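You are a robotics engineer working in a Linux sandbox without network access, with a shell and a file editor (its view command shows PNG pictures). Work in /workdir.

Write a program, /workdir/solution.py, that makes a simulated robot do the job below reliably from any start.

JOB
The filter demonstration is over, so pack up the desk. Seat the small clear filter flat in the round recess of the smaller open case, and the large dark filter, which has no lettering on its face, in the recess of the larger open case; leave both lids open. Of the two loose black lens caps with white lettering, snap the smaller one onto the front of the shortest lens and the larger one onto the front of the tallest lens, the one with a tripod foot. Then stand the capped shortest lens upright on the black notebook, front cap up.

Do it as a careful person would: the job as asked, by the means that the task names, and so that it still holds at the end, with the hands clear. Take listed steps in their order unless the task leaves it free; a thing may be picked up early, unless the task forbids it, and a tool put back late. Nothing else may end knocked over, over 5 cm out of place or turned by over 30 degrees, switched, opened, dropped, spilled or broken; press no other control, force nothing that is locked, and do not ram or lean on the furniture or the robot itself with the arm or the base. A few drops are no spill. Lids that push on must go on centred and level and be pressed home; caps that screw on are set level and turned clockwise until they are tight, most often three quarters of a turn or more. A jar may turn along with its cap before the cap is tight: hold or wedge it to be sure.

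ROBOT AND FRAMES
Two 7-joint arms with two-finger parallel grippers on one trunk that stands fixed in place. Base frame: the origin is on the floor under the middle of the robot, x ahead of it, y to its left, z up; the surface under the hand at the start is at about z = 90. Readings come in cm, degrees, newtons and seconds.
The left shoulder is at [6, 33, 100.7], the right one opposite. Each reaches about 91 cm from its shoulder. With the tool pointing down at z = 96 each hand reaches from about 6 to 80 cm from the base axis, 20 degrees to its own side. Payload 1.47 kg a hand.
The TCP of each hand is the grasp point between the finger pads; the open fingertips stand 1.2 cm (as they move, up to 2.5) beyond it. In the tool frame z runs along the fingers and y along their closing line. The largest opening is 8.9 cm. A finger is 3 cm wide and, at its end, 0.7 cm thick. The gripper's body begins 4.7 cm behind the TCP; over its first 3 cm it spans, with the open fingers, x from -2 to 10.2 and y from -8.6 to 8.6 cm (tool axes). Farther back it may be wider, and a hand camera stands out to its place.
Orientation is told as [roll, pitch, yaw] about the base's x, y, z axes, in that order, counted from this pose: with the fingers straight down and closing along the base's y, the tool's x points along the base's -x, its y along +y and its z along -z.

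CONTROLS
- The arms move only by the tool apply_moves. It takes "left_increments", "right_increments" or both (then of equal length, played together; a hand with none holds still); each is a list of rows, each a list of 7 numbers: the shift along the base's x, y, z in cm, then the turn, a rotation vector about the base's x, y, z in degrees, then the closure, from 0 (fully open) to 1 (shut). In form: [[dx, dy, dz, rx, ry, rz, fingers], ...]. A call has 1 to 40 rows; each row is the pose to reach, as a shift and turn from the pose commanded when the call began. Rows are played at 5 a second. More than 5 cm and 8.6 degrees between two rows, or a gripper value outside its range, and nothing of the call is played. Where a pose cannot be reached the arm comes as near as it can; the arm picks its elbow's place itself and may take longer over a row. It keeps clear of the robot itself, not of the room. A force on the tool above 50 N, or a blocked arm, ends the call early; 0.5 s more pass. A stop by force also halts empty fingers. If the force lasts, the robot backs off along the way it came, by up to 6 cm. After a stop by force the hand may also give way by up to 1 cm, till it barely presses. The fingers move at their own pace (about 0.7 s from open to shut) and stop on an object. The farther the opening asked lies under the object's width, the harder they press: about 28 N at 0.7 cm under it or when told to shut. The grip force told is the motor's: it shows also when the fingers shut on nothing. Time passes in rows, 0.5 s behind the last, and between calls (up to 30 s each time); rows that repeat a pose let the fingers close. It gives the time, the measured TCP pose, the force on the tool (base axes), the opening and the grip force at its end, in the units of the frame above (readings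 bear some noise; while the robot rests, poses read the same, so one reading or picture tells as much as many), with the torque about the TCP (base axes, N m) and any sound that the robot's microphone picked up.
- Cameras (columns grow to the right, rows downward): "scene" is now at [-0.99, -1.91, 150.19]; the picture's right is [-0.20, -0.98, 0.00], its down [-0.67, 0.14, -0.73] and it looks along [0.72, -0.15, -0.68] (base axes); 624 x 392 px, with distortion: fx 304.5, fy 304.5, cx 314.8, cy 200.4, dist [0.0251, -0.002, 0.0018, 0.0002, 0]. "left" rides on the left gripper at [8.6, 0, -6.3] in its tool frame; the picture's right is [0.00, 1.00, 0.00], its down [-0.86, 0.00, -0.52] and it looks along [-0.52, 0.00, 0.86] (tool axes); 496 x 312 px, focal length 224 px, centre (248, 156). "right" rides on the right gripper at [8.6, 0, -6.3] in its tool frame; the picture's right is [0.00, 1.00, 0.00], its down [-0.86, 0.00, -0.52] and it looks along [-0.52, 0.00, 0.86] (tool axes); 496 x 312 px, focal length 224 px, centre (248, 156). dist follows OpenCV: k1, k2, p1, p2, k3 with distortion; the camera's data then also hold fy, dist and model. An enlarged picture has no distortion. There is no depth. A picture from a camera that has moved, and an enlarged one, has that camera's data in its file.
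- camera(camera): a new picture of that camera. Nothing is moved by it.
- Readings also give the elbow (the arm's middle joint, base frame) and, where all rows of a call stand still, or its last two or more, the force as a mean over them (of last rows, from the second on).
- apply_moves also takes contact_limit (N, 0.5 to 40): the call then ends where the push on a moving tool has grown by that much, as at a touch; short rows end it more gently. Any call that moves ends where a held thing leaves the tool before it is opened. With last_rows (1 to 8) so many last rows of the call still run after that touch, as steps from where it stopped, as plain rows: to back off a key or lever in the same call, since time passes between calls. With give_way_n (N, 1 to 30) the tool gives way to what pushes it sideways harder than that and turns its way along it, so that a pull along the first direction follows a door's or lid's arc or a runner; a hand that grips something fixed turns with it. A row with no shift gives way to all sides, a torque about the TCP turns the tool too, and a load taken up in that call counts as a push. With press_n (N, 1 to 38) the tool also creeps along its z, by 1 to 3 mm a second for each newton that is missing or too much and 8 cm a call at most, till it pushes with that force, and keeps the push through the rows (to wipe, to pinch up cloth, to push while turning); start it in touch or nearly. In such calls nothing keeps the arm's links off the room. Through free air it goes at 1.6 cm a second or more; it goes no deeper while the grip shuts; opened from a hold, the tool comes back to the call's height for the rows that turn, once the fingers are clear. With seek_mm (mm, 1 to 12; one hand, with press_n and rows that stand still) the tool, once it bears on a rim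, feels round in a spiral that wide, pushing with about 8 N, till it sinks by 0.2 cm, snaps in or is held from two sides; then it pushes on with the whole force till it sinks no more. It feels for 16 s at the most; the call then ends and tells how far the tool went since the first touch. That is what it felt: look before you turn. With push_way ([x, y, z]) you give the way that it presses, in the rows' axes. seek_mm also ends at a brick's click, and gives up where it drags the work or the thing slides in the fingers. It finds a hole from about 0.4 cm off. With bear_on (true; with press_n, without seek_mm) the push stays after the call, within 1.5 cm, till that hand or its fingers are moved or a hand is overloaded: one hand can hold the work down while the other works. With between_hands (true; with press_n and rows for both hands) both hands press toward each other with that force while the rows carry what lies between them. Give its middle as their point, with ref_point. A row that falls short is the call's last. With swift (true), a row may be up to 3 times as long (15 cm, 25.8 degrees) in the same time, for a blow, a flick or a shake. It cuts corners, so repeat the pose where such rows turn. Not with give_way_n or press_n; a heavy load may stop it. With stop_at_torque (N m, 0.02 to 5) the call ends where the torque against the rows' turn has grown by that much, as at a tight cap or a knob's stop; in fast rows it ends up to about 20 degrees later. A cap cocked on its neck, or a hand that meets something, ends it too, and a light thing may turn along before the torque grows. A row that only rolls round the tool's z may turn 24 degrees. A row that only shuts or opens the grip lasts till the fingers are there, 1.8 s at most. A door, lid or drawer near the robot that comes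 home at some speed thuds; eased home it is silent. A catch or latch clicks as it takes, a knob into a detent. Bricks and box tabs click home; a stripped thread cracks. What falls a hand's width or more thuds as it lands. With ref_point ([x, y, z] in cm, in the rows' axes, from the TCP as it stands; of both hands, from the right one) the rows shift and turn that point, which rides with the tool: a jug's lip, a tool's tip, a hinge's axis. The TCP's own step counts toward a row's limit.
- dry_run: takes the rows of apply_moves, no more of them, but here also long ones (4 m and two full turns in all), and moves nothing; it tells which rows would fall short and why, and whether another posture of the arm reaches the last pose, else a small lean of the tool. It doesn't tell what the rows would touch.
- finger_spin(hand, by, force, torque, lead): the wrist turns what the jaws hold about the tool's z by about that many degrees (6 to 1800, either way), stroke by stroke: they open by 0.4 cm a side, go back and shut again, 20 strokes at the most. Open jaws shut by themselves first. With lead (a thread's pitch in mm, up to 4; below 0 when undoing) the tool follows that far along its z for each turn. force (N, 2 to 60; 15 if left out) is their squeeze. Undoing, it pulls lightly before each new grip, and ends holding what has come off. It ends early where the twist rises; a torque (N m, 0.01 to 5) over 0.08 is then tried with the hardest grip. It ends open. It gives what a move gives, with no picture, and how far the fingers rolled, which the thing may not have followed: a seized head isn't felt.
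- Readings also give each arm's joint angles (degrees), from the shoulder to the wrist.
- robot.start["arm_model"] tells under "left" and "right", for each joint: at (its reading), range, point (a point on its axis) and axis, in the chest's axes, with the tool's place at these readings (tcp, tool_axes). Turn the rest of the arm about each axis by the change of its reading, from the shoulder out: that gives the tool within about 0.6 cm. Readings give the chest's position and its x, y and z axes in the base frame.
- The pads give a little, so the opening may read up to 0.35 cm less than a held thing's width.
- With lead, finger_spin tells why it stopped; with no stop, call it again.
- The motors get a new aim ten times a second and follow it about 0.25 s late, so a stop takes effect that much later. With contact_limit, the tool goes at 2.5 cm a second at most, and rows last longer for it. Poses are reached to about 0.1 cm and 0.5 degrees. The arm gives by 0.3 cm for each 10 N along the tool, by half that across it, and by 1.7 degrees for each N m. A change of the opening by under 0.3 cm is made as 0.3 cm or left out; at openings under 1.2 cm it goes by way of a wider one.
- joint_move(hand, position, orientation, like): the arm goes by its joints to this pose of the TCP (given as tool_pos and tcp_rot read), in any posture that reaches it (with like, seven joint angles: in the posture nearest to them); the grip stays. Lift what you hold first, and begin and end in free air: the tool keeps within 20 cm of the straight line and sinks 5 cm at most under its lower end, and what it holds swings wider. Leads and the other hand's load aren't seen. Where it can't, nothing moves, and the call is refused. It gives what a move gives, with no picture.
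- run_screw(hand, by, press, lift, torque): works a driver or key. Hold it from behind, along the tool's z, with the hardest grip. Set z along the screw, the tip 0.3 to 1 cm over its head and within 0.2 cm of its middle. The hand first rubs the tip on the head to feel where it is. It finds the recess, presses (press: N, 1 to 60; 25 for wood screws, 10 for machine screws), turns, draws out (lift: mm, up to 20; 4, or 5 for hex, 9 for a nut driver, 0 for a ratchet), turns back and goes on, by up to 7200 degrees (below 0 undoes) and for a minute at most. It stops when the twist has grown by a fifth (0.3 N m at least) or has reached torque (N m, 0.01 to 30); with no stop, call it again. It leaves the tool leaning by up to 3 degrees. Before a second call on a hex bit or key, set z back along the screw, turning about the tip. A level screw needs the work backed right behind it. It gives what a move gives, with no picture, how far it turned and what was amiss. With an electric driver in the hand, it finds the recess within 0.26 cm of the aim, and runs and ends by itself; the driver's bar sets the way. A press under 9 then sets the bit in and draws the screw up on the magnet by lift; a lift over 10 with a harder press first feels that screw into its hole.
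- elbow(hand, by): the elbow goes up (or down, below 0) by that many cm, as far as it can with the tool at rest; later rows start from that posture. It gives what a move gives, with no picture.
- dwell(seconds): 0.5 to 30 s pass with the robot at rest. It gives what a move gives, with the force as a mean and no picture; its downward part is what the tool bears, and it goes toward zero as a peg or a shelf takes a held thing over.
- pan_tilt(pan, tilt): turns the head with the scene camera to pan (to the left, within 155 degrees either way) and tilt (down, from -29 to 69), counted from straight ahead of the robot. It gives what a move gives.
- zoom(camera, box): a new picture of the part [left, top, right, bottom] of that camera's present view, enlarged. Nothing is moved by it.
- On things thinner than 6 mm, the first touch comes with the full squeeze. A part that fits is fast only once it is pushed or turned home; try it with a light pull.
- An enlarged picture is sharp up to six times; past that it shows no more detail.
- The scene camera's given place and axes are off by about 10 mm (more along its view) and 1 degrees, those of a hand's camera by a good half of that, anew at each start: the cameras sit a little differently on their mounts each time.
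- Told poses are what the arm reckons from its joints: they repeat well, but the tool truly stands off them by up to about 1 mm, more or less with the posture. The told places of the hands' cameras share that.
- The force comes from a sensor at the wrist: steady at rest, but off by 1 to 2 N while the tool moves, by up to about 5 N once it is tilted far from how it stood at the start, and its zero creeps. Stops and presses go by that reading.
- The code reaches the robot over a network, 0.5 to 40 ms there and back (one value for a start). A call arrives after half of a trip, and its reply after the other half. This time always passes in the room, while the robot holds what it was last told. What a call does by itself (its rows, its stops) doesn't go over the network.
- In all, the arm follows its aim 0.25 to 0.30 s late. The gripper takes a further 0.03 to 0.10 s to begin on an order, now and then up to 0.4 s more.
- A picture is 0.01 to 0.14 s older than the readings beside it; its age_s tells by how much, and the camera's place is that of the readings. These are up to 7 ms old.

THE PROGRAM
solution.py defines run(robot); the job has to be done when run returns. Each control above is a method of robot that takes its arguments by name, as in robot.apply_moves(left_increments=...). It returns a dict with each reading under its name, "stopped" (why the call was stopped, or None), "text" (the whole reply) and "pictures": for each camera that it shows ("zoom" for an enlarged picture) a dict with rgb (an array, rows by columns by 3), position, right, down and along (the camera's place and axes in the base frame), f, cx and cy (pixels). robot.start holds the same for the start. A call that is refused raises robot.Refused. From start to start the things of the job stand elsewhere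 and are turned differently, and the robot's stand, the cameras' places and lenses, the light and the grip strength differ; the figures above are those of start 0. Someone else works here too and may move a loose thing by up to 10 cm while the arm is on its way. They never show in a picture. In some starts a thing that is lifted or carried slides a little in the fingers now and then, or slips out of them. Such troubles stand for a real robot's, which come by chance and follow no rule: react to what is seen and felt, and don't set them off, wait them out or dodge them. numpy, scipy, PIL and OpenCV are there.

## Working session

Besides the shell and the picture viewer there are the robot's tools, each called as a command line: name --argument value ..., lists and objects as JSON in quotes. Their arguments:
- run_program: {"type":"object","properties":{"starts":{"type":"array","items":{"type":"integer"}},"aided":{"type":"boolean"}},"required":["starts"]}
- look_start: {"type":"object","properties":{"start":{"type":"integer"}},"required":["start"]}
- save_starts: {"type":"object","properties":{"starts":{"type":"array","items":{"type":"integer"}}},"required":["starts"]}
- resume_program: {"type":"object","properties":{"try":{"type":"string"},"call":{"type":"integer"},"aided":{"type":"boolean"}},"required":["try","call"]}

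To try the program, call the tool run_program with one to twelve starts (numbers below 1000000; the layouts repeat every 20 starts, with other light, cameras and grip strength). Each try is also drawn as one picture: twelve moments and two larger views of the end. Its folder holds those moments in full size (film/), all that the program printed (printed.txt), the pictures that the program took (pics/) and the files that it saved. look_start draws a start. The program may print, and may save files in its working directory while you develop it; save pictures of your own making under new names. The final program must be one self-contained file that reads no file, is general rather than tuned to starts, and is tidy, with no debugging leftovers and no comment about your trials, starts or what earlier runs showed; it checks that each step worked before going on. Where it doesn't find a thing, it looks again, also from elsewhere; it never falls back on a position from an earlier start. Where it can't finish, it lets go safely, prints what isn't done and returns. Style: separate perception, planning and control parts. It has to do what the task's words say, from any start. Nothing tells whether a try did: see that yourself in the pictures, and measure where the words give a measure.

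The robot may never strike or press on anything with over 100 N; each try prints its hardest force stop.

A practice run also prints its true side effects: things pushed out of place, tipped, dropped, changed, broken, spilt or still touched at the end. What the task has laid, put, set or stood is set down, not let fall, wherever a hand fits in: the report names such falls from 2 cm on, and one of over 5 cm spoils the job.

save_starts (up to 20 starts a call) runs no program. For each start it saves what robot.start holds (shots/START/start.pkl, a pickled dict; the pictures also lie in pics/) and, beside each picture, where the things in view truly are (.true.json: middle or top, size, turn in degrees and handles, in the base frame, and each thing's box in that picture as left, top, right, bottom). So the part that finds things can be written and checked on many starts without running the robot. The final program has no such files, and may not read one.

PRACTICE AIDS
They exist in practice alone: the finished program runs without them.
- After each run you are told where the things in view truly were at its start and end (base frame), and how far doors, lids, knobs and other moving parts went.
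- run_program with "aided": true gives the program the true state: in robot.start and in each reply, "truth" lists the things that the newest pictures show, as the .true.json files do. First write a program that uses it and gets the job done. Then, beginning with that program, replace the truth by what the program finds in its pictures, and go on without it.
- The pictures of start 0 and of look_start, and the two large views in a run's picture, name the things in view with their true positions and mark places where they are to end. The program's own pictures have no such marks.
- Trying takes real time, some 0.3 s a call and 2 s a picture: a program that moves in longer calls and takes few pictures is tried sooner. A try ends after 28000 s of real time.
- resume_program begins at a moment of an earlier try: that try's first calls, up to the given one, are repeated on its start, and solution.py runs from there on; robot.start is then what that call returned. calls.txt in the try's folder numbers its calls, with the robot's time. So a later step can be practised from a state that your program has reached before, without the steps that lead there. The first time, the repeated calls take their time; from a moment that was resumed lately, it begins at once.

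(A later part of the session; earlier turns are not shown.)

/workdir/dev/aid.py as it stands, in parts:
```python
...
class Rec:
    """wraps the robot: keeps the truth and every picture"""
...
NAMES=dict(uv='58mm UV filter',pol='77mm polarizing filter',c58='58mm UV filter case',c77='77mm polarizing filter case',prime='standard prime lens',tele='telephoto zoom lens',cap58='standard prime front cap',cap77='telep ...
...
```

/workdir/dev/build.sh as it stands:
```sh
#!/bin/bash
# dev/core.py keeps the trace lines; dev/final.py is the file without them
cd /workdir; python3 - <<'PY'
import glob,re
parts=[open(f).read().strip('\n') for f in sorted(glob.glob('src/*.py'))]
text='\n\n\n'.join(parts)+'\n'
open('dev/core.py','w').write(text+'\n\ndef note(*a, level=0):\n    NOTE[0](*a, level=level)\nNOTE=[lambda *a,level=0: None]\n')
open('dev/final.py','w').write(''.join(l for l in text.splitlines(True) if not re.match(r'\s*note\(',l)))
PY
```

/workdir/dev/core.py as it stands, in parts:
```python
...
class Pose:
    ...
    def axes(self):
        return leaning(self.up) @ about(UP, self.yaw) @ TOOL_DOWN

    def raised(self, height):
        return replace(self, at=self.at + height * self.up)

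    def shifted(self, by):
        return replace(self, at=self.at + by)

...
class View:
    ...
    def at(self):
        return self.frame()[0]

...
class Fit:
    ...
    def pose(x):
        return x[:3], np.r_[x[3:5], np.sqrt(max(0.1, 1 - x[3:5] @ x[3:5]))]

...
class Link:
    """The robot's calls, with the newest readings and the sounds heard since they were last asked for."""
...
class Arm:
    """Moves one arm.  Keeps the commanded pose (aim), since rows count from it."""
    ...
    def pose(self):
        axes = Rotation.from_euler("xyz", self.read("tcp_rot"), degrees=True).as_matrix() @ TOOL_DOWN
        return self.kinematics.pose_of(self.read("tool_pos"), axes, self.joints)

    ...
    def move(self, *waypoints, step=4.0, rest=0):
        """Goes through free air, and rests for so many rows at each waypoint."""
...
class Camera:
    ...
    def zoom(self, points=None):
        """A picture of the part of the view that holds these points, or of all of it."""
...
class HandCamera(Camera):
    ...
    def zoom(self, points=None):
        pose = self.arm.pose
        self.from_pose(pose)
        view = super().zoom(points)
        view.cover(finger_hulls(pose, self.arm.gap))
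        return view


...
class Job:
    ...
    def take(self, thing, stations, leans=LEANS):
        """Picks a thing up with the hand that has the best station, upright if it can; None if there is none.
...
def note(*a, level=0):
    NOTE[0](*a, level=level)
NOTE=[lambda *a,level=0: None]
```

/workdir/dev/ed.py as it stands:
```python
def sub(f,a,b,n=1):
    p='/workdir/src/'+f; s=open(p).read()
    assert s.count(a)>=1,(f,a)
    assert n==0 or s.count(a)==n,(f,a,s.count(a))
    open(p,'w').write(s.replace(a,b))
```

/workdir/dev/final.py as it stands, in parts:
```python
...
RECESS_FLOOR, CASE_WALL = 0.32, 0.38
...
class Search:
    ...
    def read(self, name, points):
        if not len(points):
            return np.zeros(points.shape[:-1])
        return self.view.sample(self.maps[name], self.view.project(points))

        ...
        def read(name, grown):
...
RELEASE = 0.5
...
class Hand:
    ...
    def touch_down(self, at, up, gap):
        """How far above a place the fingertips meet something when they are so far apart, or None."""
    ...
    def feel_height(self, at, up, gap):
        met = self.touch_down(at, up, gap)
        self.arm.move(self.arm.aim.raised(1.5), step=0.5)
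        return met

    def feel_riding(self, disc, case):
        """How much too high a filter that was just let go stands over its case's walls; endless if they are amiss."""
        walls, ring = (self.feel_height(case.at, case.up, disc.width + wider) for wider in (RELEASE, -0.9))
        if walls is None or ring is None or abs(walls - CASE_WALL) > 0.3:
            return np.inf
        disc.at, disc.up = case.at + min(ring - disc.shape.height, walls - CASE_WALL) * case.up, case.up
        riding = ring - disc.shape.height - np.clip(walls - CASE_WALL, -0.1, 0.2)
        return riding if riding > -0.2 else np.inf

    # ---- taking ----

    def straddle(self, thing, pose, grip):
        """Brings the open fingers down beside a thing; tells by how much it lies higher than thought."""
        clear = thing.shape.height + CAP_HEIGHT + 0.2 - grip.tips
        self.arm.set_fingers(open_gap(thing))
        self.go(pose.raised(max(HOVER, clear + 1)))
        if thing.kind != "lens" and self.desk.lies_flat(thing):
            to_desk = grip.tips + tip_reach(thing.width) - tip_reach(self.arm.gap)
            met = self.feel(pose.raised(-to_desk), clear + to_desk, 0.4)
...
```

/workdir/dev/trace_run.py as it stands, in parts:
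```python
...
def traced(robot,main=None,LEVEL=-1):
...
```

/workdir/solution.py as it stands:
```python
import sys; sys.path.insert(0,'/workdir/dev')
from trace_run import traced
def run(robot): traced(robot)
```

```bash
cd /workdir && sed -n 1,60p dev/aid.py; head -3 runs/059_start1076/moves.txt | cut -c1-400; wc -l runs/059_start1076/moves.txt
```

```text
from core import *
import pickle
class Rec:
    """wraps the robot: keeps the truth and every picture"""
    def __init__(s,robot):
        s.r=robot; s.start=robot.start; s.Refused=robot.Refused; s.T={}; s.log=[]; s.last={}; s.tag=''; s.take(robot.start); s.moves=open('moves.txt','w'); s.n=0
    def take(s,r):
        for t in r.get('truth') or []: s.T[t['name']]={**s.T.get(t['name'],{}),**t}
        s.last.update({k:v for k,v in r.items() if k not in('pictures','truth','text')})
    def __getattr__(s,n):
        def f(**kw):
            r=getattr(s.r,n)(**kw); s.take(r); s.n+=1
            h=next((k[:-11] for k in kw if k.endswith('_increments')),None)
            if h:
                tt=' '.join(f"{k}:{s.T[v]['centre']}t{s.T[v].get('tilt')}z{s.T[v].get('foot_top_z')}" for k,v in NAMES.items() if k in('uv','pol','c58','c77','cap58','cap77') and 'centre' in s.T.get(v,{}) and np.hypot(*(np.array(s.T[v]['centre'])-r[h+'_tool_pos'])[:2])<7)
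                print(s.n,r['time_s'],h[0],len(kw[h+'_increments']),*[f'{k[:5]}={v}' for k,v in kw.items() if k in('contact_limit','press_n')],r[h+'_tool_pos'],r[h+'_finger_gap'],'F',r[h+'_force'],tt.replace(', ',' '),str(r['stopped'] or '')[:70],r.get('heard',''),*[k for k in r if 'leant' in k],file=s.moves,flush=True)
            for c,p in r['pictures'].items():
                s.log.append(dict(tag=s.tag,cam=kw.get('camera',c),box=kw.get('box'),pic=p,read=dict(s.last),T=dict(s.T)))
            return r
        return f
    def save(s,n='log.pkl'): pickle.dump(s.log,open(n,'wb'))
    def c(s,n): t=s.T[n]; return np.array(t.get('centre',t.get('top')),float)
NAMES=dict(uv='58mm UV filter',pol='77mm polarizing filter',c58='58mm UV filter case',c77='77mm polarizing filter case',prime='standard prime lens',tele='telephoto zoom lens',cap58='standard prime front cap',cap77='telephoto zoom front cap',book='notebook')
def true_obstacles(rec):
    t=rec.c(NAMES['tele']); yaw=rec.T[NAMES['tele']]['yaw']
    return [Obstacle(t,113,4.4),Obstacle(t+5.8*heading(yaw),104.5,0.3,(2,2),yaw),Obstacle(rec.c(NAMES['prime']),97,3.8)]
def zoom_at(link,cam,pose,c,w):
    ax=pose.axes; pos=pose.at+ax@[8.6,0,-6.3]; r=ax@[0,1,0]; d=ax@[-.856,0,-.517]; a=ax@[-.517,0,.856]
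    v=c-pos; z=v@a; u,vv=248+224.3*(v@r)/z,156+224.3*(v@d)/z; w=w*224.3/z; hh=w*312/496
    box=[max(0,int(u-w)),max(0,int(vv-hh)),min(496,int(u+w)),min(312,int(vv+hh))]
    return link.call('zoom',camera=cam,box=box)['pictures']['zoom']
def park(arm):
    k=arm.kinematics; s=1 if arm.side=='left' else -1
    at=k.shoulder+heading(s*85)*30; at[2]=126
    p=Pose(at,k.plain_yaw(at))
    if arm.aim.at[2]<122:
        at=arm.aim.at; d=flat(at-k.shoulder)
        arm.move(arm.aim.at_height(max(at[2],104)), Pose(flat(k.shoulder)+unit(d)*min(norm(d),48)+UP*123,arm.aim.yaw))
    arm.swing(p,k.elbow_up(p))
def ready(arm,goal):
    k=arm.kinematics; d=flat(goal.at-k.shoulder); at=flat(k.shoulder)+unit(d)*np.clip(norm(d),25,46)+UP*123
    p=Pose(at,goal.yaw); arm.swing(p,k.elbow_up(p))
6 18.0 l 2 [8.62, 62.87, 126.0] 8.87 F [-0.3, -0.3, 0.2]   
10 23.2 l 2 [42.88, 7.17, 123.98] 8.87 F [0.0, -1.0, -0.1]   
14 28.4 l 10 [51.99, 2.39, 97.88] 8.87 F [-0.1, -0.4, 0.3]   
851 runs/059_start1076/moves.txt
```

```bash
cd /workdir && awk '$2>1148 && $2<1178' runs/059_start1076/moves.txt | cut -c1-230 | sed 's/cap58.*//' | tail -32; echo;  awk '$2>783 && $2<808' runs/059_start1076/moves.txt | cut -c1-230 | sed 's/cap58.*//' | head -14
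```

```text
672 1148.8 l 1 [53.99, -12.03, 92.96] 7.56 F [0.1, 0.0, 0.4] pol:[53.9 -12.1 91.0]t0z[90.8 91.3] c77:[54.0 -12.3 90.4]t0z[90.0 90.7]  
673 1150.2 l 11 conta=2.0 [53.98, -12.09, 92.8] 7.56 F [0.1, -0.1, 0.9] pol:[53.9 -12.1 90.9]t0z[90.6 91.1] c77:[54.0 -12.3 90.4]t0z[90.0 90.7] stopped in row 4 (left hand): the force on the tool changed by as much 
674 1151.0 l 1 [53.98, -11.96, 92.98] 7.56 F [-0.1, 0.0, 0.4] pol:[54.0 -12.0 91.0]t0z[90.8 91.3] c77:[54.0 -12.3 90.4]t0z[90.0 90.7]  
675 1151.8 l 1 [53.88, -12.02, 93.06] 7.56 F [0.1, 0.0, 0.5] pol:[53.8 -12.1 91.1]t0z[90.9 91.4] c77:[54.0 -12.3 90.4]t0z[90.0 90.7]  
676 1153.4 l 11 conta=2.0 [53.78, -12.05, 92.8] 7.56 F [-0.5, 0.1, 1.1] pol:[53.8 -12.1 90.8]t0z[90.6 91.1] c77:[54.0 -12.3 90.4]t0z[90.0 90.7] stopped in row 5 (left hand): the force on the tool changed by as much 
677 1154.1 l 1 [53.91, -12.02, 92.97] 7.56 F [-0.3, -0.1, 0.1] pol:[53.9 -12.1 91.0]t0z[90.8 91.3] c77:[54.0 -12.3 90.4]t0z[90.0 90.7]  
678 1154.9 l 1 [53.78, -12.13, 93.06] 7.56 F [-0.2, -0.1, 0.4] pol:[53.7 -12.2 91.1]t0z[90.9 91.4] c77:[54.0 -12.3 90.4]t0z[90.0 90.7]  
679 1155.7 l 1 [53.75, -12.24, 92.92] 7.56 F [-0.6, -0.1, 0.5] pol:[53.7 -12.3 91.0]t0z[90.8 91.2] c77:[54.0 -12.3 90.4]t0z[90.0 90.7]  
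680 1157.2 l 10 conta=2.0 [53.79, -12.23, 92.76] 7.56 F [-0.8, 0.3, 1.3] pol:[53.7 -12.3 90.8]t0z[90.6 91.1] c77:[53.9 -12.3 90.4]t0z[90.0 90.7] stopped in row 5 (left hand): the force on the tool changed by as much 
681 1157.9 l 1 [53.72, -12.16, 93.02] 7.56 F [-0.2, 0.1, 0.3] pol:[53.7 -12.2 91.1]t0z[90.8 91.3] c77:[53.9 -12.3 90.4]t0z[90.0 90.7]  
682 1158.7 l 1 [53.98, -12.2, 92.98] 7.56 F [-0.1, -0.2, 0.4] pol:[54.0 -12.2 91.0]t0z[90.8 91.3] c77:[53.9 -12.3 90.4]t0z[90.0 90.7]  
683 1159.7 l 2 [53.93, -12.22, 92.73] 7.56 F [-0.4, -0.5, 0.2] pol:[53.9 -12.2 90.8]t0z[90.5 91.0] c77:[53.9 -12.3 90.4]t0z[90.0 90.7]  
684 1160.4 l 1 [54.01, -12.22, 92.7] 7.56 F [-0.3, -0.2, 0.5] pol:[54.0 -12.2 90.8]t0z[90.5 91.0] c77:[53.9 -12.3 90.4]t0z[90.0 90.7]  
685 1161.6 l 2 [54.0, -12.2, 92.71] 8.4 F [-0.2, -0.2, 0.7] pol:[54.0 -12.2 90.6]t1z[90.3 90.9] c77:[53.9 -12.3 90.4]t0z[90.0 90.7]  
686 1162.6 l 2 [54.02, -12.2, 93.31] 8.4 F [-0.1, 0.1, 0.5] pol:[54.0 -12.2 90.6]t1z[90.3 90.9] c77:[53.9 -12.3 90.4]t0z[90.0 90.7]  
687 1163.5 l 2 [54.01, -12.21, 93.29] 8.4 F [0.0, 0.1, 0.5] pol:[54.0 -12.2 90.6]t1z[90.3 90.9] c77:[53.9 -12.3 90.4]t0z[90.0 90.7]  
688 1164.3 l 1 [53.91, -12.21, 93.08] 8.4 F [-0.3, -0.3, 0.9] pol:[54.0 -12.2 90.6]t1z[90.3 90.9] c77:[53.9 -12.3 90.4]t0z[90.0 90.7]  
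689 1167.6 l 18 conta=2.0 [53.95, -12.22, 92.13] 8.4 F [-0.6, -0.1, 1.4] pol:[54.0 -12.2 90.6]t1z[90.3 90.9] c77:[54.0 -12.3 90.4]t0z[90.0 90.7] stopped in row 14 (left hand): the force on the tool changed by as muc 
690 1169.0 l 4 [53.91, -12.23, 93.61] 8.4 F [-0.2, 0.1, 0.3] pol:[54.0 -12.2 90.6]t1z[90.3 90.9] c77:[54.0 -12.3 90.4]t0z[90.0 90.7]  
691 1169.7 l 1 [53.92, -12.23, 93.72] 8.4 F [-0.2, -0.4, 0.6] pol:[54.0 -12.2 90.6]t1z[90.3 90.9] c77:[54.0 -12.3 90.4]t0z[90.0 90.7]  
692 1170.9 l 2 [53.92, -12.23, 93.73] 6.99 F [-0.2, -0.5, 0.4] pol:[54.0 -12.2 90.6]t1z[90.3 90.9] c77:[54.0 -12.3 90.4]t0z[90.0 90.7]  
693 1171.6 l 1 [53.92, -12.26, 93.5] 6.99 F [-0.4, -0.5, 0.6] pol:[54.0 -12.2 90.6]t1z[90.3 90.9] c77:[54.0 -12.3 90.4]t0z[90.0 90.7]  
694 1173.9 l 18 conta=2.0 [53.96, -12.26, 93.04] 6.99 F [-0.4, -0.4, 1.9] pol:[54.0 -12.2 90.6]t1z[90.3 90.9] c77:[54.0 -12.3 90.4]t0z[90.0 90.7] stopped in row 8 (left hand): the force on the tool changed by as much 
695 1175.2 l 4 [54.02, -12.22, 94.49] 6.99 F [-0.3, -0.6, 0.7] pol:[54.0 -12.2 90.6]t1z[90.3 90.9] c77:[54.0 -12.3 90.4]t0z[90.0 90.7]  
696 1176.4 l 2 [53.92, -12.22, 94.49] 8.61 F [-0.2, -0.6, 0.6] pol:[54.0 -12.2 90.6]t1z[90.3 90.9] c77:[54.0 -12.3 90.4]t0z[90.0 90.7]  
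697 1177.8 l 4 [53.92, -12.22, 94.49] 8.61 F [-0.2, -0.6, 0.7] pol:[54.0 -12.2 90.6]t1z[90.3 90.9] c77:[54.0 -12.3 90.4]t0z[90.0 90.7]  

445 783.6 r 1 [53.91, -12.24, 92.93] 7.71 F [0.1, -0.2, -0.5] pol:[53.9 -12.3 91.2]t0z[90.9 91.4] c77:[54.0 -12.3 90.4]t0z[90.0 90.7]  
446 784.4 r 1 [53.9, -12.14, 93.02] 7.71 F [0.1, -0.5, -0.5] pol:[53.9 -12.1 91.2]t0z[91.0 91.5] c77:[54.0 -12.3 90.4]t0z[90.0 90.7]  
447 786.5 r 11 conta=2.0 [53.96, -12.19, 92.41] 7.71 F [-0.1, -0.6, 0.2] pol:[53.9 -12.2 90.6]t0z[90.4 90.9] c77:[54.0 -12.3 90.4]t0z[90.0 90.7] stopped in row 8 (right hand): the force on the tool changed by as muc 
448 787.5 r 2 [53.94, -12.15, 92.99] 7.71 F [0.0, -0.3, -0.3] pol:[53.9 -12.2 91.2]t0z[91.0 91.5] c77:[54.0 -12.3 90.4]t0z[90.0 90.7]  
449 788.3 r 1 [54.0, -12.3, 92.97] 7.71 F [0.3, -0.4, -0.7] pol:[54.0 -12.3 91.2]t1z[90.9 91.5] c77:[54.0 -12.3 90.4]t0z[90.0 90.7]  
450 789.4 r 3 [54.0, -12.26, 92.58] 7.71 F [0.0, -0.5, -0.2] pol:[54.0 -12.3 90.8]t0z[90.5 91.0] c77:[54.0 -12.3 90.4]t0z[90.0 90.7]  
451 790.2 r 1 [53.95, -12.25, 92.57] 7.71 F [0.0, -0.4, -0.3] pol:[53.9 -12.3 90.8]t0z[90.5 91.0] c77:[54.0 -12.3 90.4]t0z[90.0 90.7]  
452 791.0 r 1 [53.95, -12.25, 92.57] 7.71 F [0.0, -0.5, -0.3] pol:[53.9 -12.3 90.8]t0z[90.5 91.0] c77:[54.0 -12.3 90.4]t0z[90.0 90.7]  
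453 791.7 r 1 [53.95, -12.25, 92.57] 7.71 F [0.0, -0.5, -0.4] pol:[53.9 -12.3 90.8]t0z[90.5 91.0] c77:[54.0 -12.3 90.4]t0z[90.0 90.7]  
454 792.5 r 1 [53.95, -12.25, 92.57] 7.71 F [0.0, -0.5, -0.3] pol:[53.9 -12.3 90.8]t0z[90.5 91.0] c77:[54.0 -12.3 90.4]t0z[90.0 90.7]  
455 793.2 r 1 [53.97, -12.26, 92.55] 7.75 F [-0.1, -0.4, -0.5] pol:[53.9 -12.3 90.8]t0z[90.5 91.0] c77:[54.0 -12.3 90.4]t0z[90.0 90.7]  
456 794.4 r 2 [53.97, -12.26, 92.55] 8.4 F [0.0, -0.4, -0.2] pol:[53.9 -12.3 90.6]t1z[90.3 90.9] c77:[54.0 -12.3 90.4]t0z[90.0 90.7]  
457 795.4 r 2 [54.02, -12.24, 93.27] 8.4 F [0.0, -0.4, 0.0] pol:[53.9 -12.3 90.6]t1z[90.3 90.9] c77:[54.0 -12.3 90.4]t0z[90.0 90.7]  
458 796.4 r 2 [54.02, -12.25, 93.23] 8.4 F [0.1, -0.4, -0.2] pol:[53.9 -12.3 90.6]t1z[90.3 90.9] c77:[54.0 -12.3 90.4]t0z[90.0 90.7]  
```

```bash
cd /workdir && cat runs/058*/solution.py | head -50; for s in 1061 1066 1076; do echo == $s; grep -E "probe" runs/059_start$s/trace.txt | awk '$NF>0.08{print $1}' | tr -d s | while read t; do awk -v t=$t '$2>t-12 && $2<t-3 && /conta/' runs/059_start$s/moves.txt | cut -c1-150; done; done; head -3 runs/059_start1076/calls.txt | cut -c1-200; sed -n 689p runs/059_start1076/calls.txt | cut -c1-200
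```

```text
import sys; sys.path.insert(0,'/workdir/dev')
import core
from core import *
from aid import Rec,NAMES
def run(robot):
    core.NOTE[0]=lambda *a,level=0: None
    rec=Rec(robot); link=Link(rec); arm=min((Arm(link,s) for s in('left','right')),key=lambda a:a.aim.at[2])
    arm.opening=arm.gap; f,c=('pol','c77') if arm.gap>6 else('uv','c58')
    rec.zoom(camera=arm.side,box=[0,0,496,312])
    def tell(w): a,b=rec.T[NAMES[f]],rec.T[NAMES[c]]; print(w,arm.pose.at.round(2),a['centre'],a['tilt'],a['foot_top_z'],b['centre'])
    top=arm.aim
    def probe():
        arm.touch(top.raised(-1.9)); z=arm.pose.at[2]; return z
    tell('before'); z0=probe()
    for r in(0.2,0.35):
        for w in((1,0),(-2,0),(1,1),(0,-2),(0,1)):
            s=arm.press(2.0,r*np.array([*w,0.]))
        tell(f'r{r} {s}')
        arm.move(top,step=0.5); print('  drop',round(z0-probe(),2))
    arm.move(top,step=0.5); tell('after')
== 1061
266 435.5 l 17 conta=2.0 [56.59, 13.91, 92.73] 6.44 F [0.6, 0.2, 0.1] uv:[56.5 13.9 90.7]t1z[90.3 91.1] c58:[56.6 13.9 90.4]t0z[90.0 90.7] stopped in 
403 633.1 l 18 conta=2.0 [56.59, 13.89, 92.74] 6.44 F [0.5, 0.3, 1.0] uv:[56.5 13.9 90.7]t1z[90.3 91.1] c58:[56.7 13.9 90.4]t0z[90.0 90.7] stopped in 
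680 1069.0 l 18 conta=2.0 [59.0, 2.02, 92.15] 8.39 F [1.4, 0.2, 1.2] pol:[59.0 2.1 90.6]t1z[90.3 90.9] c77:[59.0 2.0 90.4]t0z[90.0 90.7] stopped in ro
== 1066
239 427.9 l 17 conta=2.0 [65.32, 14.71, 92.7] 6.44 F [-0.2, -0.2, 0.7] uv:[65.4 14.7 90.7]t1z[90.3 91.2] c58:[65.2 14.7 90.4]t0z[90.0 90.7] stopped in
447 725.6 r 17 conta=2.0 [54.1, -8.0, 92.21] 8.32 F [-0.6, 0.2, 0.2] pol:[54.0 -8.0 90.6]t1z[90.3 90.9] c77:[54.0 -8.0 90.4]t0z[90.0 90.7] stopped in 
550 872.2 r 18 conta=2.0 [54.14, -7.91, 92.2] 8.32 F [0.0, 0.3, 0.1] pol:[54.1 -7.8 90.6]t1z[90.3 90.9] c77:[54.0 -7.9 90.4]t0z[90.0 90.7] stopped in 
755 1189.6 r 17 conta=2.0 [54.0, -7.91, 92.19] 8.32 F [-0.9, 0.2, 0.6] pol:[53.9 -8.0 90.6]t1z[90.3 90.9] c77:[54.0 -7.9 90.4]t0z[90.0 90.7] stopped i
== 1076
460 800.2 r 18 conta=2.0 [54.04, -12.23, 92.1] 8.4 F [-0.4, -0.7, 0.8] pol:[53.9 -12.3 90.6]t1z[90.3 90.9] c77:[54.0 -12.3 90.4]t0z[90.0 90.7] stopped
565 973.5 r 18 conta=2.0 [53.97, -12.33, 92.11] 8.4 F [-0.2, -0.5, 1.0] pol:[54.0 -12.5 90.6]t1z[90.3 90.9] c77:[54.0 -12.3 90.4]t0z[90.0 90.7] stoppe
689 1167.6 l 18 conta=2.0 [53.95, -12.22, 92.13] 8.4 F [-0.6, -0.1, 1.4] pol:[54.0 -12.2 90.6]t1z[90.3 90.9] c77:[54.0 -12.3 90.4]t0z[90.0 90.7] stopp
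1 3.4 s joint_move
2 5.6 s joint_move
3 9.1 s joint_move
689 1167.6 s apply_moves
```

```bash
cd /workdir && cat > solution.py <<'EOF'
import sys; sys.path.insert(0,'/workdir/dev')
import core
from core import *
from aid import Rec,NAMES
def run(robot):
    core.NOTE[0]=lambda *a,level=0: None
    rec=Rec(robot); link=Link(rec); arm=min((Arm(link,s) for s in('left','right')),key=lambda a:a.aim.at[2])
    arm.opening=arm.gap; f,c=('pol','c77') if arm.gap>7 else('uv','c58')
    rec.zoom(camera=arm.side,box=[0,0,496,312])
    def tell(w): a,b=rec.T[NAMES[f]],rec.T[NAMES[c]]; print(w,arm.pose.at.round(2),a['centre'],a['tilt'],a['foot_top_z'],b['centre'])
    top=arm.aim.raised(0.1); y=top.axes[:,1]
    tell('before'); arm.move(top)
    for a in(0.45,-0.45,0.6,-0.6):
        arm.move(top.shifted(a*y),step=0.1); tell(a)
    arm.move(top,step=0.2); tell('after')
EOF
```

```text
(no output)
```

resume_program --try "059_start1066" --call 239 --aided true

```text
start 1066: the program ran to its end; ended at 439 s after 7 calls; force stops 0; side effects: none; picture: runs/060_start1066/film.png
truly, at the start (base frame, cm): 58mm UV filter middle [39.4, 10.6, 90.3], turned 168.0 degrees; 58mm UV filter case top [62.4, 14.8, 90.3], turned 168.0 degrees; 77mm polarizing filter middle [39.0, -8.0, 90.2], turned -90.0 degrees; 77mm polarizing filter case top [54.0, -8.0, 90.3], turned 90.0 degrees; standard prime lens middle [48.0, -21.0, 93.6], turned -90.0 degrees; telephoto zoom lens middle [52.0, 20.0, 101.5], turned -90.0 degrees; standard prime rear cap middle [48.0, -21.0, 90.7], turned -90.0 degrees; notebook middle [52.0, -38.0, 90.6], turned -90.0 degrees; telephoto lens focus ring middle [52.0, 20.0, 107.3], turned to 0.0 degrees (shut 0.0, open 110.0);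 telephoto lens zoom ring middle [52.0, 20.0, 102.5], turned to 0.0 degrees (shut 0.0, open 80.0); tripod collar middle [52.0, 18.6, 97.2], turned to 0.0 degrees (shut 0.0, open 90.0); telephoto zoom front cap middle [38.0, 20.0, 90.4], turned -90.0 degrees; telephoto zoom rear cap middle [52.0, 20.0, 90.7], turned -90.0 degrees; 77mm polarizer ring middle [39.0, -8.0, 90.6], turned to -0.0 degrees (shut 0.0, open 360.0); standard lens focus ring middle [48.0, -21.0, 94.9], turned to 0.0 degrees (shut 0.0, open 110.0); 58mm UV filter case middle [62.4, 14.8, 90.4], turned 168.0 degrees
truly, at the end (base frame, cm): 58mm UV filter middle [65.4, 15.0, 90.7], turned 141.0 degrees; 58mm UV filter case top [65.4, 15.0, 90.3], turned 170.0 degrees; 77mm polarizing filter middle [39.0, -8.0, 90.2], turned -90.0 degrees; 77mm polarizing filter case top [54.0, -8.0, 90.3], turned 90.0 degrees; standard prime lens middle [48.0, -21.0, 93.6], turned -90.0 degrees; telephoto zoom lens middle [52.0, 20.0, 101.5], turned -90.0 degrees; standard prime rear cap middle [48.0, -21.0, 90.7], turned -90.0 degrees; notebook middle [52.0, -38.0, 90.6], turned -90.0 degrees; 58mm UV filter case middle [65.4, 15.0, 90.4], turned 170.0 degrees; 58mm UV filter case lid middle [66.8, 22.8, 90.5], turned to 175.0 degrees (shut 0.0, open 175.0); tripod collar middle [52.0, 18.6, 97.2], turned to 0.0 degrees (shut 0.0, open 90.0); telephoto zoom rear cap middle [52.0, 20.0, 90.7], turned -90.0 degrees; telephoto lens zoom ring middle [52.0, 20.0, 102.5], turned to 0.0 degrees (shut 0.0, open 80.0); telephoto lens focus ring middle [52.0, 20.0, 107.3], turned to 0.0 degrees (shut 0.0, open 110.0); 58mm polarizing filter case lid middle [80.7, -1.2, 92.6], turned to -0.0 degrees (shut 0.0, open 175.0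); 58mm polarizing filter middle [80.7, -1.3, 91.9], turned -28.0 degrees
truly, parts that move: telephoto lens focus ring turns from 0 (shut) to 110 (open) degrees: 0 at the start, 0 to 0 on the way, 0 at the end; telephoto lens zoom ring turns from 0 (shut) to 80 (open) degrees: 0 at the start, 0 to 0 on the way, 0 at the end; tripod collar turns from 0 (shut) to 90 (open) degrees: 0 at the start, 0 to 0 on the way, 0 at the end; 77mm polarizer ring turns from 0 (shut) to 360 (open) degrees: -0 at the start, -0 to -0 on the way, -0 at the end; standard lens focus ring turns from 0 (shut) to 110 (open) degrees: 0 at the start, 0 to 0 on the way, 0 at the end; 77mm polarizing filter case lid turns from 0 (shut) to 175 (open) degrees: 175 at the start, 175 to 175 on the way, 175 at the end; 58mm UV filter case lid turns from 0 (shut) to 175 (open) degrees: 175 at the start, 175 to 175 on the way, 175 at the end; 58mm polarizing filter case lid turns from 0 (shut) to 175 (open) degrees: -0 at the start, -0 to -0 on the way, -0 at the end
before [65.31 14.69 92.68] [65.4, 14.7, 90.7] 1 [90.3, 91.2] [65.2, 14.7, 90.4]
0.45 [64.93 14.48 92.83] [65.1, 14.7, 90.7] 0 [90.3, 91.0] [65.2, 14.7, 90.4]
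-0.45 [65.72 14.86 92.81] [65.5, 14.8, 90.7] 0 [90.3, 91.0] [65.4, 14.8, 90.4]
0.6 [64.71 14.5  92.81] [64.9, 14.7, 90.7] 0 [90.3, 91.0] [65.0, 14.7, 90.4]
-0.6 [65.84 14.96 92.79] [65.5, 15.1, 90.7] 0 [90.3, 91.0] [65.4, 15.0, 90.4]
after [65.31 14.65 92.84] [65.4, 15.0, 90.7] 0 [90.3, 91.0] [65.4, 15.0, 90.4]
```

resume_program --try "059_start1066" --call 447 --aided true

```text
start 1066: the program ran to its end; ended at 736 s after 7 calls; force stops 0; side effects: none; picture: runs/061_start1066/film.png
truly, at the start (base frame, cm): 58mm UV filter middle [39.4, 10.6, 90.3], turned 168.0 degrees; 58mm UV filter case top [62.4, 14.8, 90.3], turned 168.0 degrees; 77mm polarizing filter middle [39.0, -8.0, 90.2], turned -90.0 degrees; 77mm polarizing filter case top [54.0, -8.0, 90.3], turned 90.0 degrees; standard prime lens middle [48.0, -21.0, 93.6], turned -90.0 degrees; telephoto zoom lens middle [52.0, 20.0, 101.5], turned -90.0 degrees; standard prime rear cap middle [48.0, -21.0, 90.7], turned -90.0 degrees; notebook middle [52.0, -38.0, 90.6], turned -90.0 degrees; telephoto lens focus ring middle [52.0, 20.0, 107.3], turned to 0.0 degrees (shut 0.0, open 110.0); telephoto lens zoom ring middle [52.0, 20.0, 102.5], turned to 0.0 degrees (shut 0.0, open 80.0); tripod collar middle [52.0, 18.6, 97.2], turned to 0.0 degrees (shut 0.0, open 90.0); telephoto zoom front cap middle [38.0, 20.0, 90.4], turned -90.0 degrees; telephoto zoom rear cap middle [52.0, 20.0, 90.7], turned -90.0 degrees; 77mm polarizer ring middle [39.0, -8.0, 90.6], turned to -0.0 degrees (shut 0.0, open 360.0); standard lens focus ring middle [48.0, -21.0, 94.9], turned to 0.0 degrees (shut 0.0, open 110.0); 58mm UV filter case middle [62.4, 14.8, 90.4], turned 168.0 degrees
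truly, at the end (base frame, cm): 58mm UV filter middle [64.6, 7.5, 90.3], turned 135.0 degrees; 58mm UV filter case top [65.1, 14.7, 90.3], turned 168.0 degrees; 77mm polarizing filter middle [50.3, -9.0, 90.9], turned -99.0 degrees; 77mm polarizing filter case top [54.0, -8.0, 90.3], turned 90.0 degrees; standard prime lens middle [48.0, -21.0, 93.6], turned -90.0 degrees; telephoto zoom lens middle [52.0, 20.0, 101.5], turned -90.0 degrees; standard prime rear cap middle [48.0, -21.0, 90.7], turned -90.0 degrees; notebook middle [52.0, -38.0, 90.6], turned -90.0 degrees; 77mm polarizing filter case middle [54.0, -8.0, 90.4], turned 90.0 degrees; 77mm polarizer ring middle [50.3, -9.0, 91.3], turned to 1.2 degrees (shut 0.0, open 360.0); 77mm polarizing filter case lid middle [63.8, -8.0, 90.6], turned to 175.0 degrees (shut 0.0, open 175.0); standard lens focus ring middle [48.0, -21.0, 94.9], turned to 0.0 degrees (shut 0.0, open 110.0); standard prime front cap middle [37.0, -24.0, 90.4], turned -90.0 degrees; 58mm neutral density filter case lid middle [70.4, -27.6, 91.2], turned to -0.0 degrees (shut 0.0, open 175.0); 58mm neutral density filter middle [70.3, -27.6, 90.6], turned -46.0 degrees; 58mm neutral density filter case middle [70.4, -27.6, 90.3], turned -71.0 degrees
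truly, parts that move: telephoto lens focus ring turns from 0 (shut) to 110 (open) degrees: 0 at the start, 0 to 0 on the way, 0 at the end; telephoto lens zoom ring turns from 0 (shut) to 80 (open) degrees: 0 at the start, 0 to 0 on the way, 0 at the end; tripod collar turns from 0 (shut) to 90 (open) degrees: 0 at the start, 0 to 0 on the way, 0 at the end; 77mm polarizer ring turns from 0 (shut) to 360 (open) degrees: -0 at the start, -0.2 to 1.2 on the way, 1.2 at the end; standard lens focus ring turns from 0 (shut) to 110 (open) degrees: 0 at the start, 0 to 0 on the way, 0 at the end; 58mm UV filter case lid turns from 0 (shut) to 175 (open) degrees: 175 at the start, 175 to 175 on the way, 175 at the end; 58mm polarizing filter case lid turns from 0 (shut) to 175 (open) degrees: -0 at the start, -0 to -0 on the way, -0 at the end; 77mm polarizing filter case lid turns from 0 (shut) to 175 (open) degrees: 175 at the start, 175 to 175 on the way, 175 at the end
before [54.05 -8.05 92.87] [50.3, -9.0, 90.9] 3 [90.5, 91.4] [54.0, -8.0, 90.4]
0.45 [54.34 -8.45 93.03] [50.3, -9.0, 90.9] 0 [90.7, 91.2] [54.0, -8.0, 90.4]
-0.45 [53.8  -7.71 92.98] [50.3, -9.0, 90.9] 0 [90.7, 91.2] [54.0, -8.0, 90.4]
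0.6 [54.39 -8.54 92.96] [50.3, -9.0, 90.9] 0 [90.7, 91.2] [54.0, -8.0, 90.4]
-0.6 [53.65 -7.6  92.95] [50.3, -9.0, 90.9] 0 [90.7, 91.2] [54.0, -8.0, 90.4]
after [54.07 -8.14 92.93] [50.3, -9.0, 90.9] 0 [90.7, 91.2] [54.0, -8.0, 90.4]
```

resume_program --try "059_start1076" --call 460 --aided true

```text
start 1076: the program ran to its end; ended at 812 s after 7 calls; force stops 0; side effects: none; picture: runs/062_start1076/film.png
truly, at the start (base frame, cm): 58mm UV filter middle [36.8, -8.5, 90.3], turned 44.0 degrees; 58mm UV filter case top [62.5, 3.0, 90.7], turned -16.0 degrees; 77mm polarizing filter middle [39.2, -8.0, 90.9], turned -89.0 degrees; 77mm polarizing filter case top [54.0, -8.1, 90.9], turned 90.0 degrees; standard prime lens middle [48.0, -21.0, 93.6], turned -90.0 degrees; telephoto zoom lens middle [52.0, 20.0, 101.5], turned -90.0 degrees; standard prime rear cap middle [48.0, -21.0, 90.7], turned -90.0 degrees; notebook middle [52.0, -38.0, 90.6], turned -90.0 degrees; telephoto lens focus ring middle [52.0, 20.0, 107.3], turned to 0.0 degrees (shut 0.0, open 110.0); telephoto lens zoom ring middle [52.0, 20.0, 102.5], turned to 0.0 degrees (shut 0.0, open 80.0); standard lens focus ring middle [48.0, -21.0, 94.9], turned to 0.0 degrees (shut 0.0, open 110.0); tripod collar middle [52.0, 18.6, 97.2], turned to 0.0 degrees (shut 0.0, open 90.0); 77mm polarizer ring middle [39.2, -8.0, 91.3], turned to 0.0 degrees (shut 0.0, open 360.0); telephoto zoom front cap middle [38.0, 20.0, 90.4], turned -90.0 degrees; standard prime front cap middle [37.0, -24.0, 90.4], turned -90.0 degrees; telephoto zoom rear cap middle [52.0, 20.0, 90.7], turned -90.0 degrees
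truly, at the end (base frame, cm): 58mm UV filter middle [64.1, 6.8, 90.7], turned 42.0 degrees; 58mm UV filter case top [64.0, 6.8, 90.3], turned -15.0 degrees; 77mm polarizing filter middle [53.9, -12.1, 90.5], turned -66.0 degrees; 77mm polarizing filter case top [53.9, -12.1, 90.3], turned 89.0 degrees; standard prime lens middle [48.0, -21.0, 93.6], turned -90.0 degrees; telephoto zoom lens middle [52.0, 20.0, 101.5], turned -90.0 degrees; standard prime rear cap middle [48.0, -21.0, 90.7], turned -90.0 degrees; notebook middle [52.0, -38.0, 90.6], turned -90.0 degrees; 77mm polarizer ring middle [53.9, -12.1, 90.9], turned to 0.0 degrees (shut 0.0, open 360.0); 77mm polarizing filter case middle [53.9, -12.1, 90.4], turned 89.0 degrees; 77mm polarizing filter case lid middle [63.7, -12.2, 90.6], turned to 175.0 degrees (shut 0.0, open 175.0); standard lens focus ring middle [48.0, -21.0, 94.9], turned to 0.0 degrees (shut 0.0, open 110.0); 58mm UV filter case lid middle [62.0, -0.8, 90.5], turned to 175.0 degrees (shut 0.0, open 175.0); standard prime front cap middle [37.0, -24.0, 90.4], turned -90.0 degrees; 58mm UV filter case middle [64.0, 6.8, 90.4], turned -15.0 degrees; 58mm neutral density filter middle [70.3, -27.6, 90.6], turned -46.0 degrees
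truly, parts that move: telephoto lens focus ring turns from 0 (shut) to 110 (open) degrees: 0 at the start, 0 to 0 on the way, 0 at the end; telephoto lens zoom ring turns from 0 (shut) to 80 (open) degrees: 0 at the start, 0 to 0 on the way, 0 at the end; standard lens focus ring turns from 0 (shut) to 110 (open) degrees: 0 at the start, 0 to 0 on the way, 0 at the end; tripod collar turns from 0 (shut) to 90 (open) degrees: 0 at the start, 0 to 0 on the way, 0 at the end; 77mm polarizer ring turns from 0 (shut) to 360 (open) degrees: 0 at the start, -0.3 to 0.1 on the way, 0 at the end; 58mm UV filter case lid turns from 0 (shut) to 175 (open) degrees: 175 at the start, 175 to 175 on the way, 175 at the end; 77mm polarizing filter case lid turns from 0 (shut) to 175 (open) degrees: 175 at the start, 175 to 175 on the way, 175 at the end; 58mm polarizing filter case lid turns from 0 (shut) to 175 (open) degrees: -0 at the start, -0 to -0 on the way, -0 at the end
before [ 54.04 -12.24  92.1 ] [53.9, -12.3, 90.6] 1 [90.3, 90.9] [54.0, -12.3, 90.4]
0.45 [ 54.37 -12.56  92.26] [54.0, -12.4, 90.5] 0 [90.3, 90.8] [54.0, -12.3, 90.4]
-0.45 [ 53.74 -11.91  92.18] [53.9, -12.3, 90.5] 0 [90.3, 90.8] [54.0, -12.3, 90.4]
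0.6 [ 54.4  -12.69  92.21] [54.1, -12.4, 90.5] 0 [90.3, 90.8] [54.1, -12.4, 90.4]
-0.6 [ 53.65 -11.77  92.15] [53.9, -12.1, 90.5] 0 [90.3, 90.8] [53.9, -12.1, 90.4]
after [ 54.06 -12.23  92.17] [53.9, -12.1, 90.5] 0 [90.3, 90.8] [53.9, -12.1, 90.4]
```

```bash
cd /workdir/dev && cat > /tmp/e3.py <<'EOF'
import re
from ed import sub
s=open('../src/e_hand.py').read()
a=s.index('    def feel_riding('); b=s.index('    # ---- taking ----')
s=s[:a]+'''    def feel_riding(self, disc, case):
        """Nudges a filter that was just let go, so that it drops off the edge of its recess if it rides on that.

        Tells how much too high it then stands over the case's walls; endless if the two are not felt in place."""
        walls = self.touch_down(case.at, case.up, disc.width + RELEASE)
        beside, middle = walls is not None and abs(walls - CASE_WALL) < 0.3, self.arm.aim.raised(0.1)
        if beside:
            self.arm.move(*(middle.shifted(way * middle.axes[:, 1]) for way in (0, 0.45, -0.45, 0)), step=0.1, rest=1)
        self.arm.move(middle.raised(1.4), step=0.5)
        ring = self.feel_height(case.at, case.up, disc.width - 0.9) if beside else None
        note("probe", disc.name, walls, ring, ring and ring - walls - disc.shape.height + CASE_WALL)
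        if ring is None:
            return np.inf
        disc.at, disc.up = case.at + min(ring - disc.shape.height, walls - CASE_WALL) * case.up, case.up
        riding = ring - disc.shape.height - np.clip(walls - CASE_WALL, -0.1, 0.2)
        return riding if riding > -0.2 else np.inf

'''+s[b:]
open('../src/e_hand.py','w').write(s)
EOF
PYTHONPATH=. python3 /tmp/e3.py; cd /workdir; bash dev/build.sh; python3 dev/lint.py dev/final.py; awk 'length>120' dev/final.py; grep -B12 -E "missed the dark|did not get down" runs/059_start{1076,1078,1069,1067}/trace.txt | grep -E "TROUBLE|confirmed|gripped|desk touch" | cut -c10-220
```

```text
unused def run 2303
undefined set()
start1076/trace.txt-672s #71 confirmed dark filter [39.2 4.0 t0 z90.0 y-68.0] (0.08,0.07,90.03 t0.0 s0.96 v1.00)
start1076/trace.txt-680s #71 desk touch -0.06
start1076/trace.txt-682s #71 gripped dark filter right 6.95 0.0
start1076/trace.txt:683s #71 TROUBLE the fingers missed the dark filter
start1078/trace.txt-454s #59 confirmed dark filter [39.0 -13.0 t0 z90.0 y-90.0] (-0.12,0.03,90.06 t0.0 s1.00 v1.00)
start1078/trace.txt-464s #59 desk touch -0.08
start1078/trace.txt-466s #59 gripped dark filter right 6.96 0.1
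start1078/trace.txt:467s #59 TROUBLE the fingers missed the dark filter
start1069/trace.txt-396s #54 confirmed dark filter [33.2 36.1 t0 z90.0 y-45.0] (0.08,-0.06,90.02 t0.0 s0.98 v1.00)
start1069/trace.txt-403s #54 desk touch 0.45
start1069/trace.txt:403s #54 TROUBLE the fingers did not get down beside the dark filter
start1067/trace.txt-565s #74 confirmed clear filter [39.7 3.7 t0 z90.0 y-165.0] (0.02,0.02,90.03 t0.0 s0.94 v1.00)
start1067/trace.txt-572s #74 desk touch 0.63
start1067/trace.txt:572s #74 TROUBLE the fingers did not get down beside the clear filter
```

```bash
cd /workdir; for s in 1076 1078 1069 1067; do grep -A14 -E "missed the dark|did not get down" runs/059_start$s/trace.txt | grep -E "MOVED" | head -1 | cut -c1-150; done; sed -n '/fell large cap/,/plan large cap/p' runs/059_start1069/trace.txt | grep -vE "seen|recognise|foot|settled|yaw" | cut -c1-170 | head -30
```

```text
691s #72 seen dark filter 1.00 [34.86 -3.41 90.02] 0 MOVED
474s #60 seen dark filter 0.99 [ 34.56 -20.29  90.06] 0 MOVED
411s #55 seen dark filter 1.00 [30.12 41.05 90.05] 0 MOVED
580s #75 seen clear filter 0.90 [43.9   9.67 90.03] 0 MOVED
695s #80 fell large cap [17.2 58.7 t0 z90.0 y-25.0] [21.3 61.7 90.1] [ 21.3  61.6 117.7]
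695s #80 go left [((21.3), (61.6), (123.1), 282), ((18.9), (57.2), (123.1), 282), ((18.9), (57.2), (123.1), 282)]
702s #81 go left [((20.4), (60.6), (124.1), 242), ((20.7), (64.9), (124.1), 182), ((20.7), (64.9), (121.7), 182)]
706s #82 go left [((20.7), (64.9), (121.7), 182), ((23.8), (63.3), (121.7), 302), ((23.8), (63.3), (121.7), 302)]
711s #83 lettered [ 0.15 -0.29] [[21.3, 63.1, 112.0], [22.7, 63.8, 112.0]]
711s #83 lettered [ 0.01 -0.08] [[24.0, 67.4, 112.0], [24.2, 69.4, 112.0]]
711s #83 on top large cap [17.2 58.7 t0 z90.0 y-25.0] tall lens None
717s #84 go left [((14.0), (71.2), (123.1), 192), ((15.0), (76.1), (123.1), 192), ((15.0), (76.1), (112.0), 192)]
720s #85 go left [((15.0), (76.1), (112.0), 192), ((15.5), (73.7), (112.0), 312), ((15.5), (73.7), (112.0), 312)]
725s #86 lettered [ 0.02 -0.01] [[20.5, 69.2, 102.3], [20.2, 70.5, 102.3]]
725s #86 on top large cap [17.2 58.7 t0 z90.0 y-25.0] spare lens None
725s #86 go left [((15.5), (73.7), (123.1), 312), ((14.4), (68.8), (123.1), 312), ((14.4), (68.8), (123.1), 312)]
732s #87 go left [((13.1), (59.0), (123.1), 286), ((12.1), (55.1), (123.1), 286), ((12.1), (55.1), (99.8), 286)]
735s #88 go left [((12.1), (55.1), (118.1), 286), ((16.0), (52.4), (118.1), 186), ((16.0), (52.4), (99.6), 186)]
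741s #89 measured large cap [17.2 58.7 t0 z90.0 y-25.0] (0.10,-0.04,89.97 t0.4 s1.00 v1.00) (0.10,-0.05,90.03 t0.0 s1.00 v1.00)
741s #89 go left [((16.0), (52.4), (123.1), 186), ((18.3), (57.0), (123.1), 186), ((18.3), (57.0), (123.1), 186)]
747s #90 go left [((20.4), (60.6), (124.1), 242), ((20.7), (64.9), (124.1), 182), ((20.7), (64.9), (121.2), 182)]
751s #91 go left [((20.7), (64.9), (121.3), 182), ((23.8), (63.3), (121.3), 302), ((23.8), (63.3), (121.3), 302)]
756s #92 measured tall lens [22.6 65.0 t0 z90.8 y-45.0] (0.11,-0.06,90.04 t0.3 s0.85 v0.79) (0.07,0.02,90.05 t0.0 s0.87 v0.79)
756s #92 go left [((23.8), (63.3), (123.1), 302), ((21.2), (59.0), (123.1), 302), ((21.2), (59.0), (123.1), 302)]
764s #93 go left [((18.3), (57.0), (123.1), 186), ((16.0), (52.5), (123.1), 186), ((16.0), (52.5), (99.8), 186)]
766s #94 go left [((16.0), (52.5), (118.1), 186), ((12.1), (55.1), (118.1), 286), ((12.1), (55.1), (99.6), 286)]
773s #95 measured large cap [17.2 58.7 t0 z90.0 y-25.0] (0.11,-0.01,89.98 t0.1 s1.00 v1.00) (0.11,-0.01,90.03 t0.0 s1.00 v1.00)
```

```bash
cd /workdir && cat > solution.py <<'EOF'
import sys; sys.path.insert(0,'/workdir/dev')
from trace_run import traced
import core
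def run(robot):
    lean=(8,14)[int(robot.start['pictures']['scene']['rgb'].sum())%2]; print('lean',lean)
    core.Job.take.__defaults__=((lean,0),)
    traced(robot)
EOF
```

```text
(no output)
```

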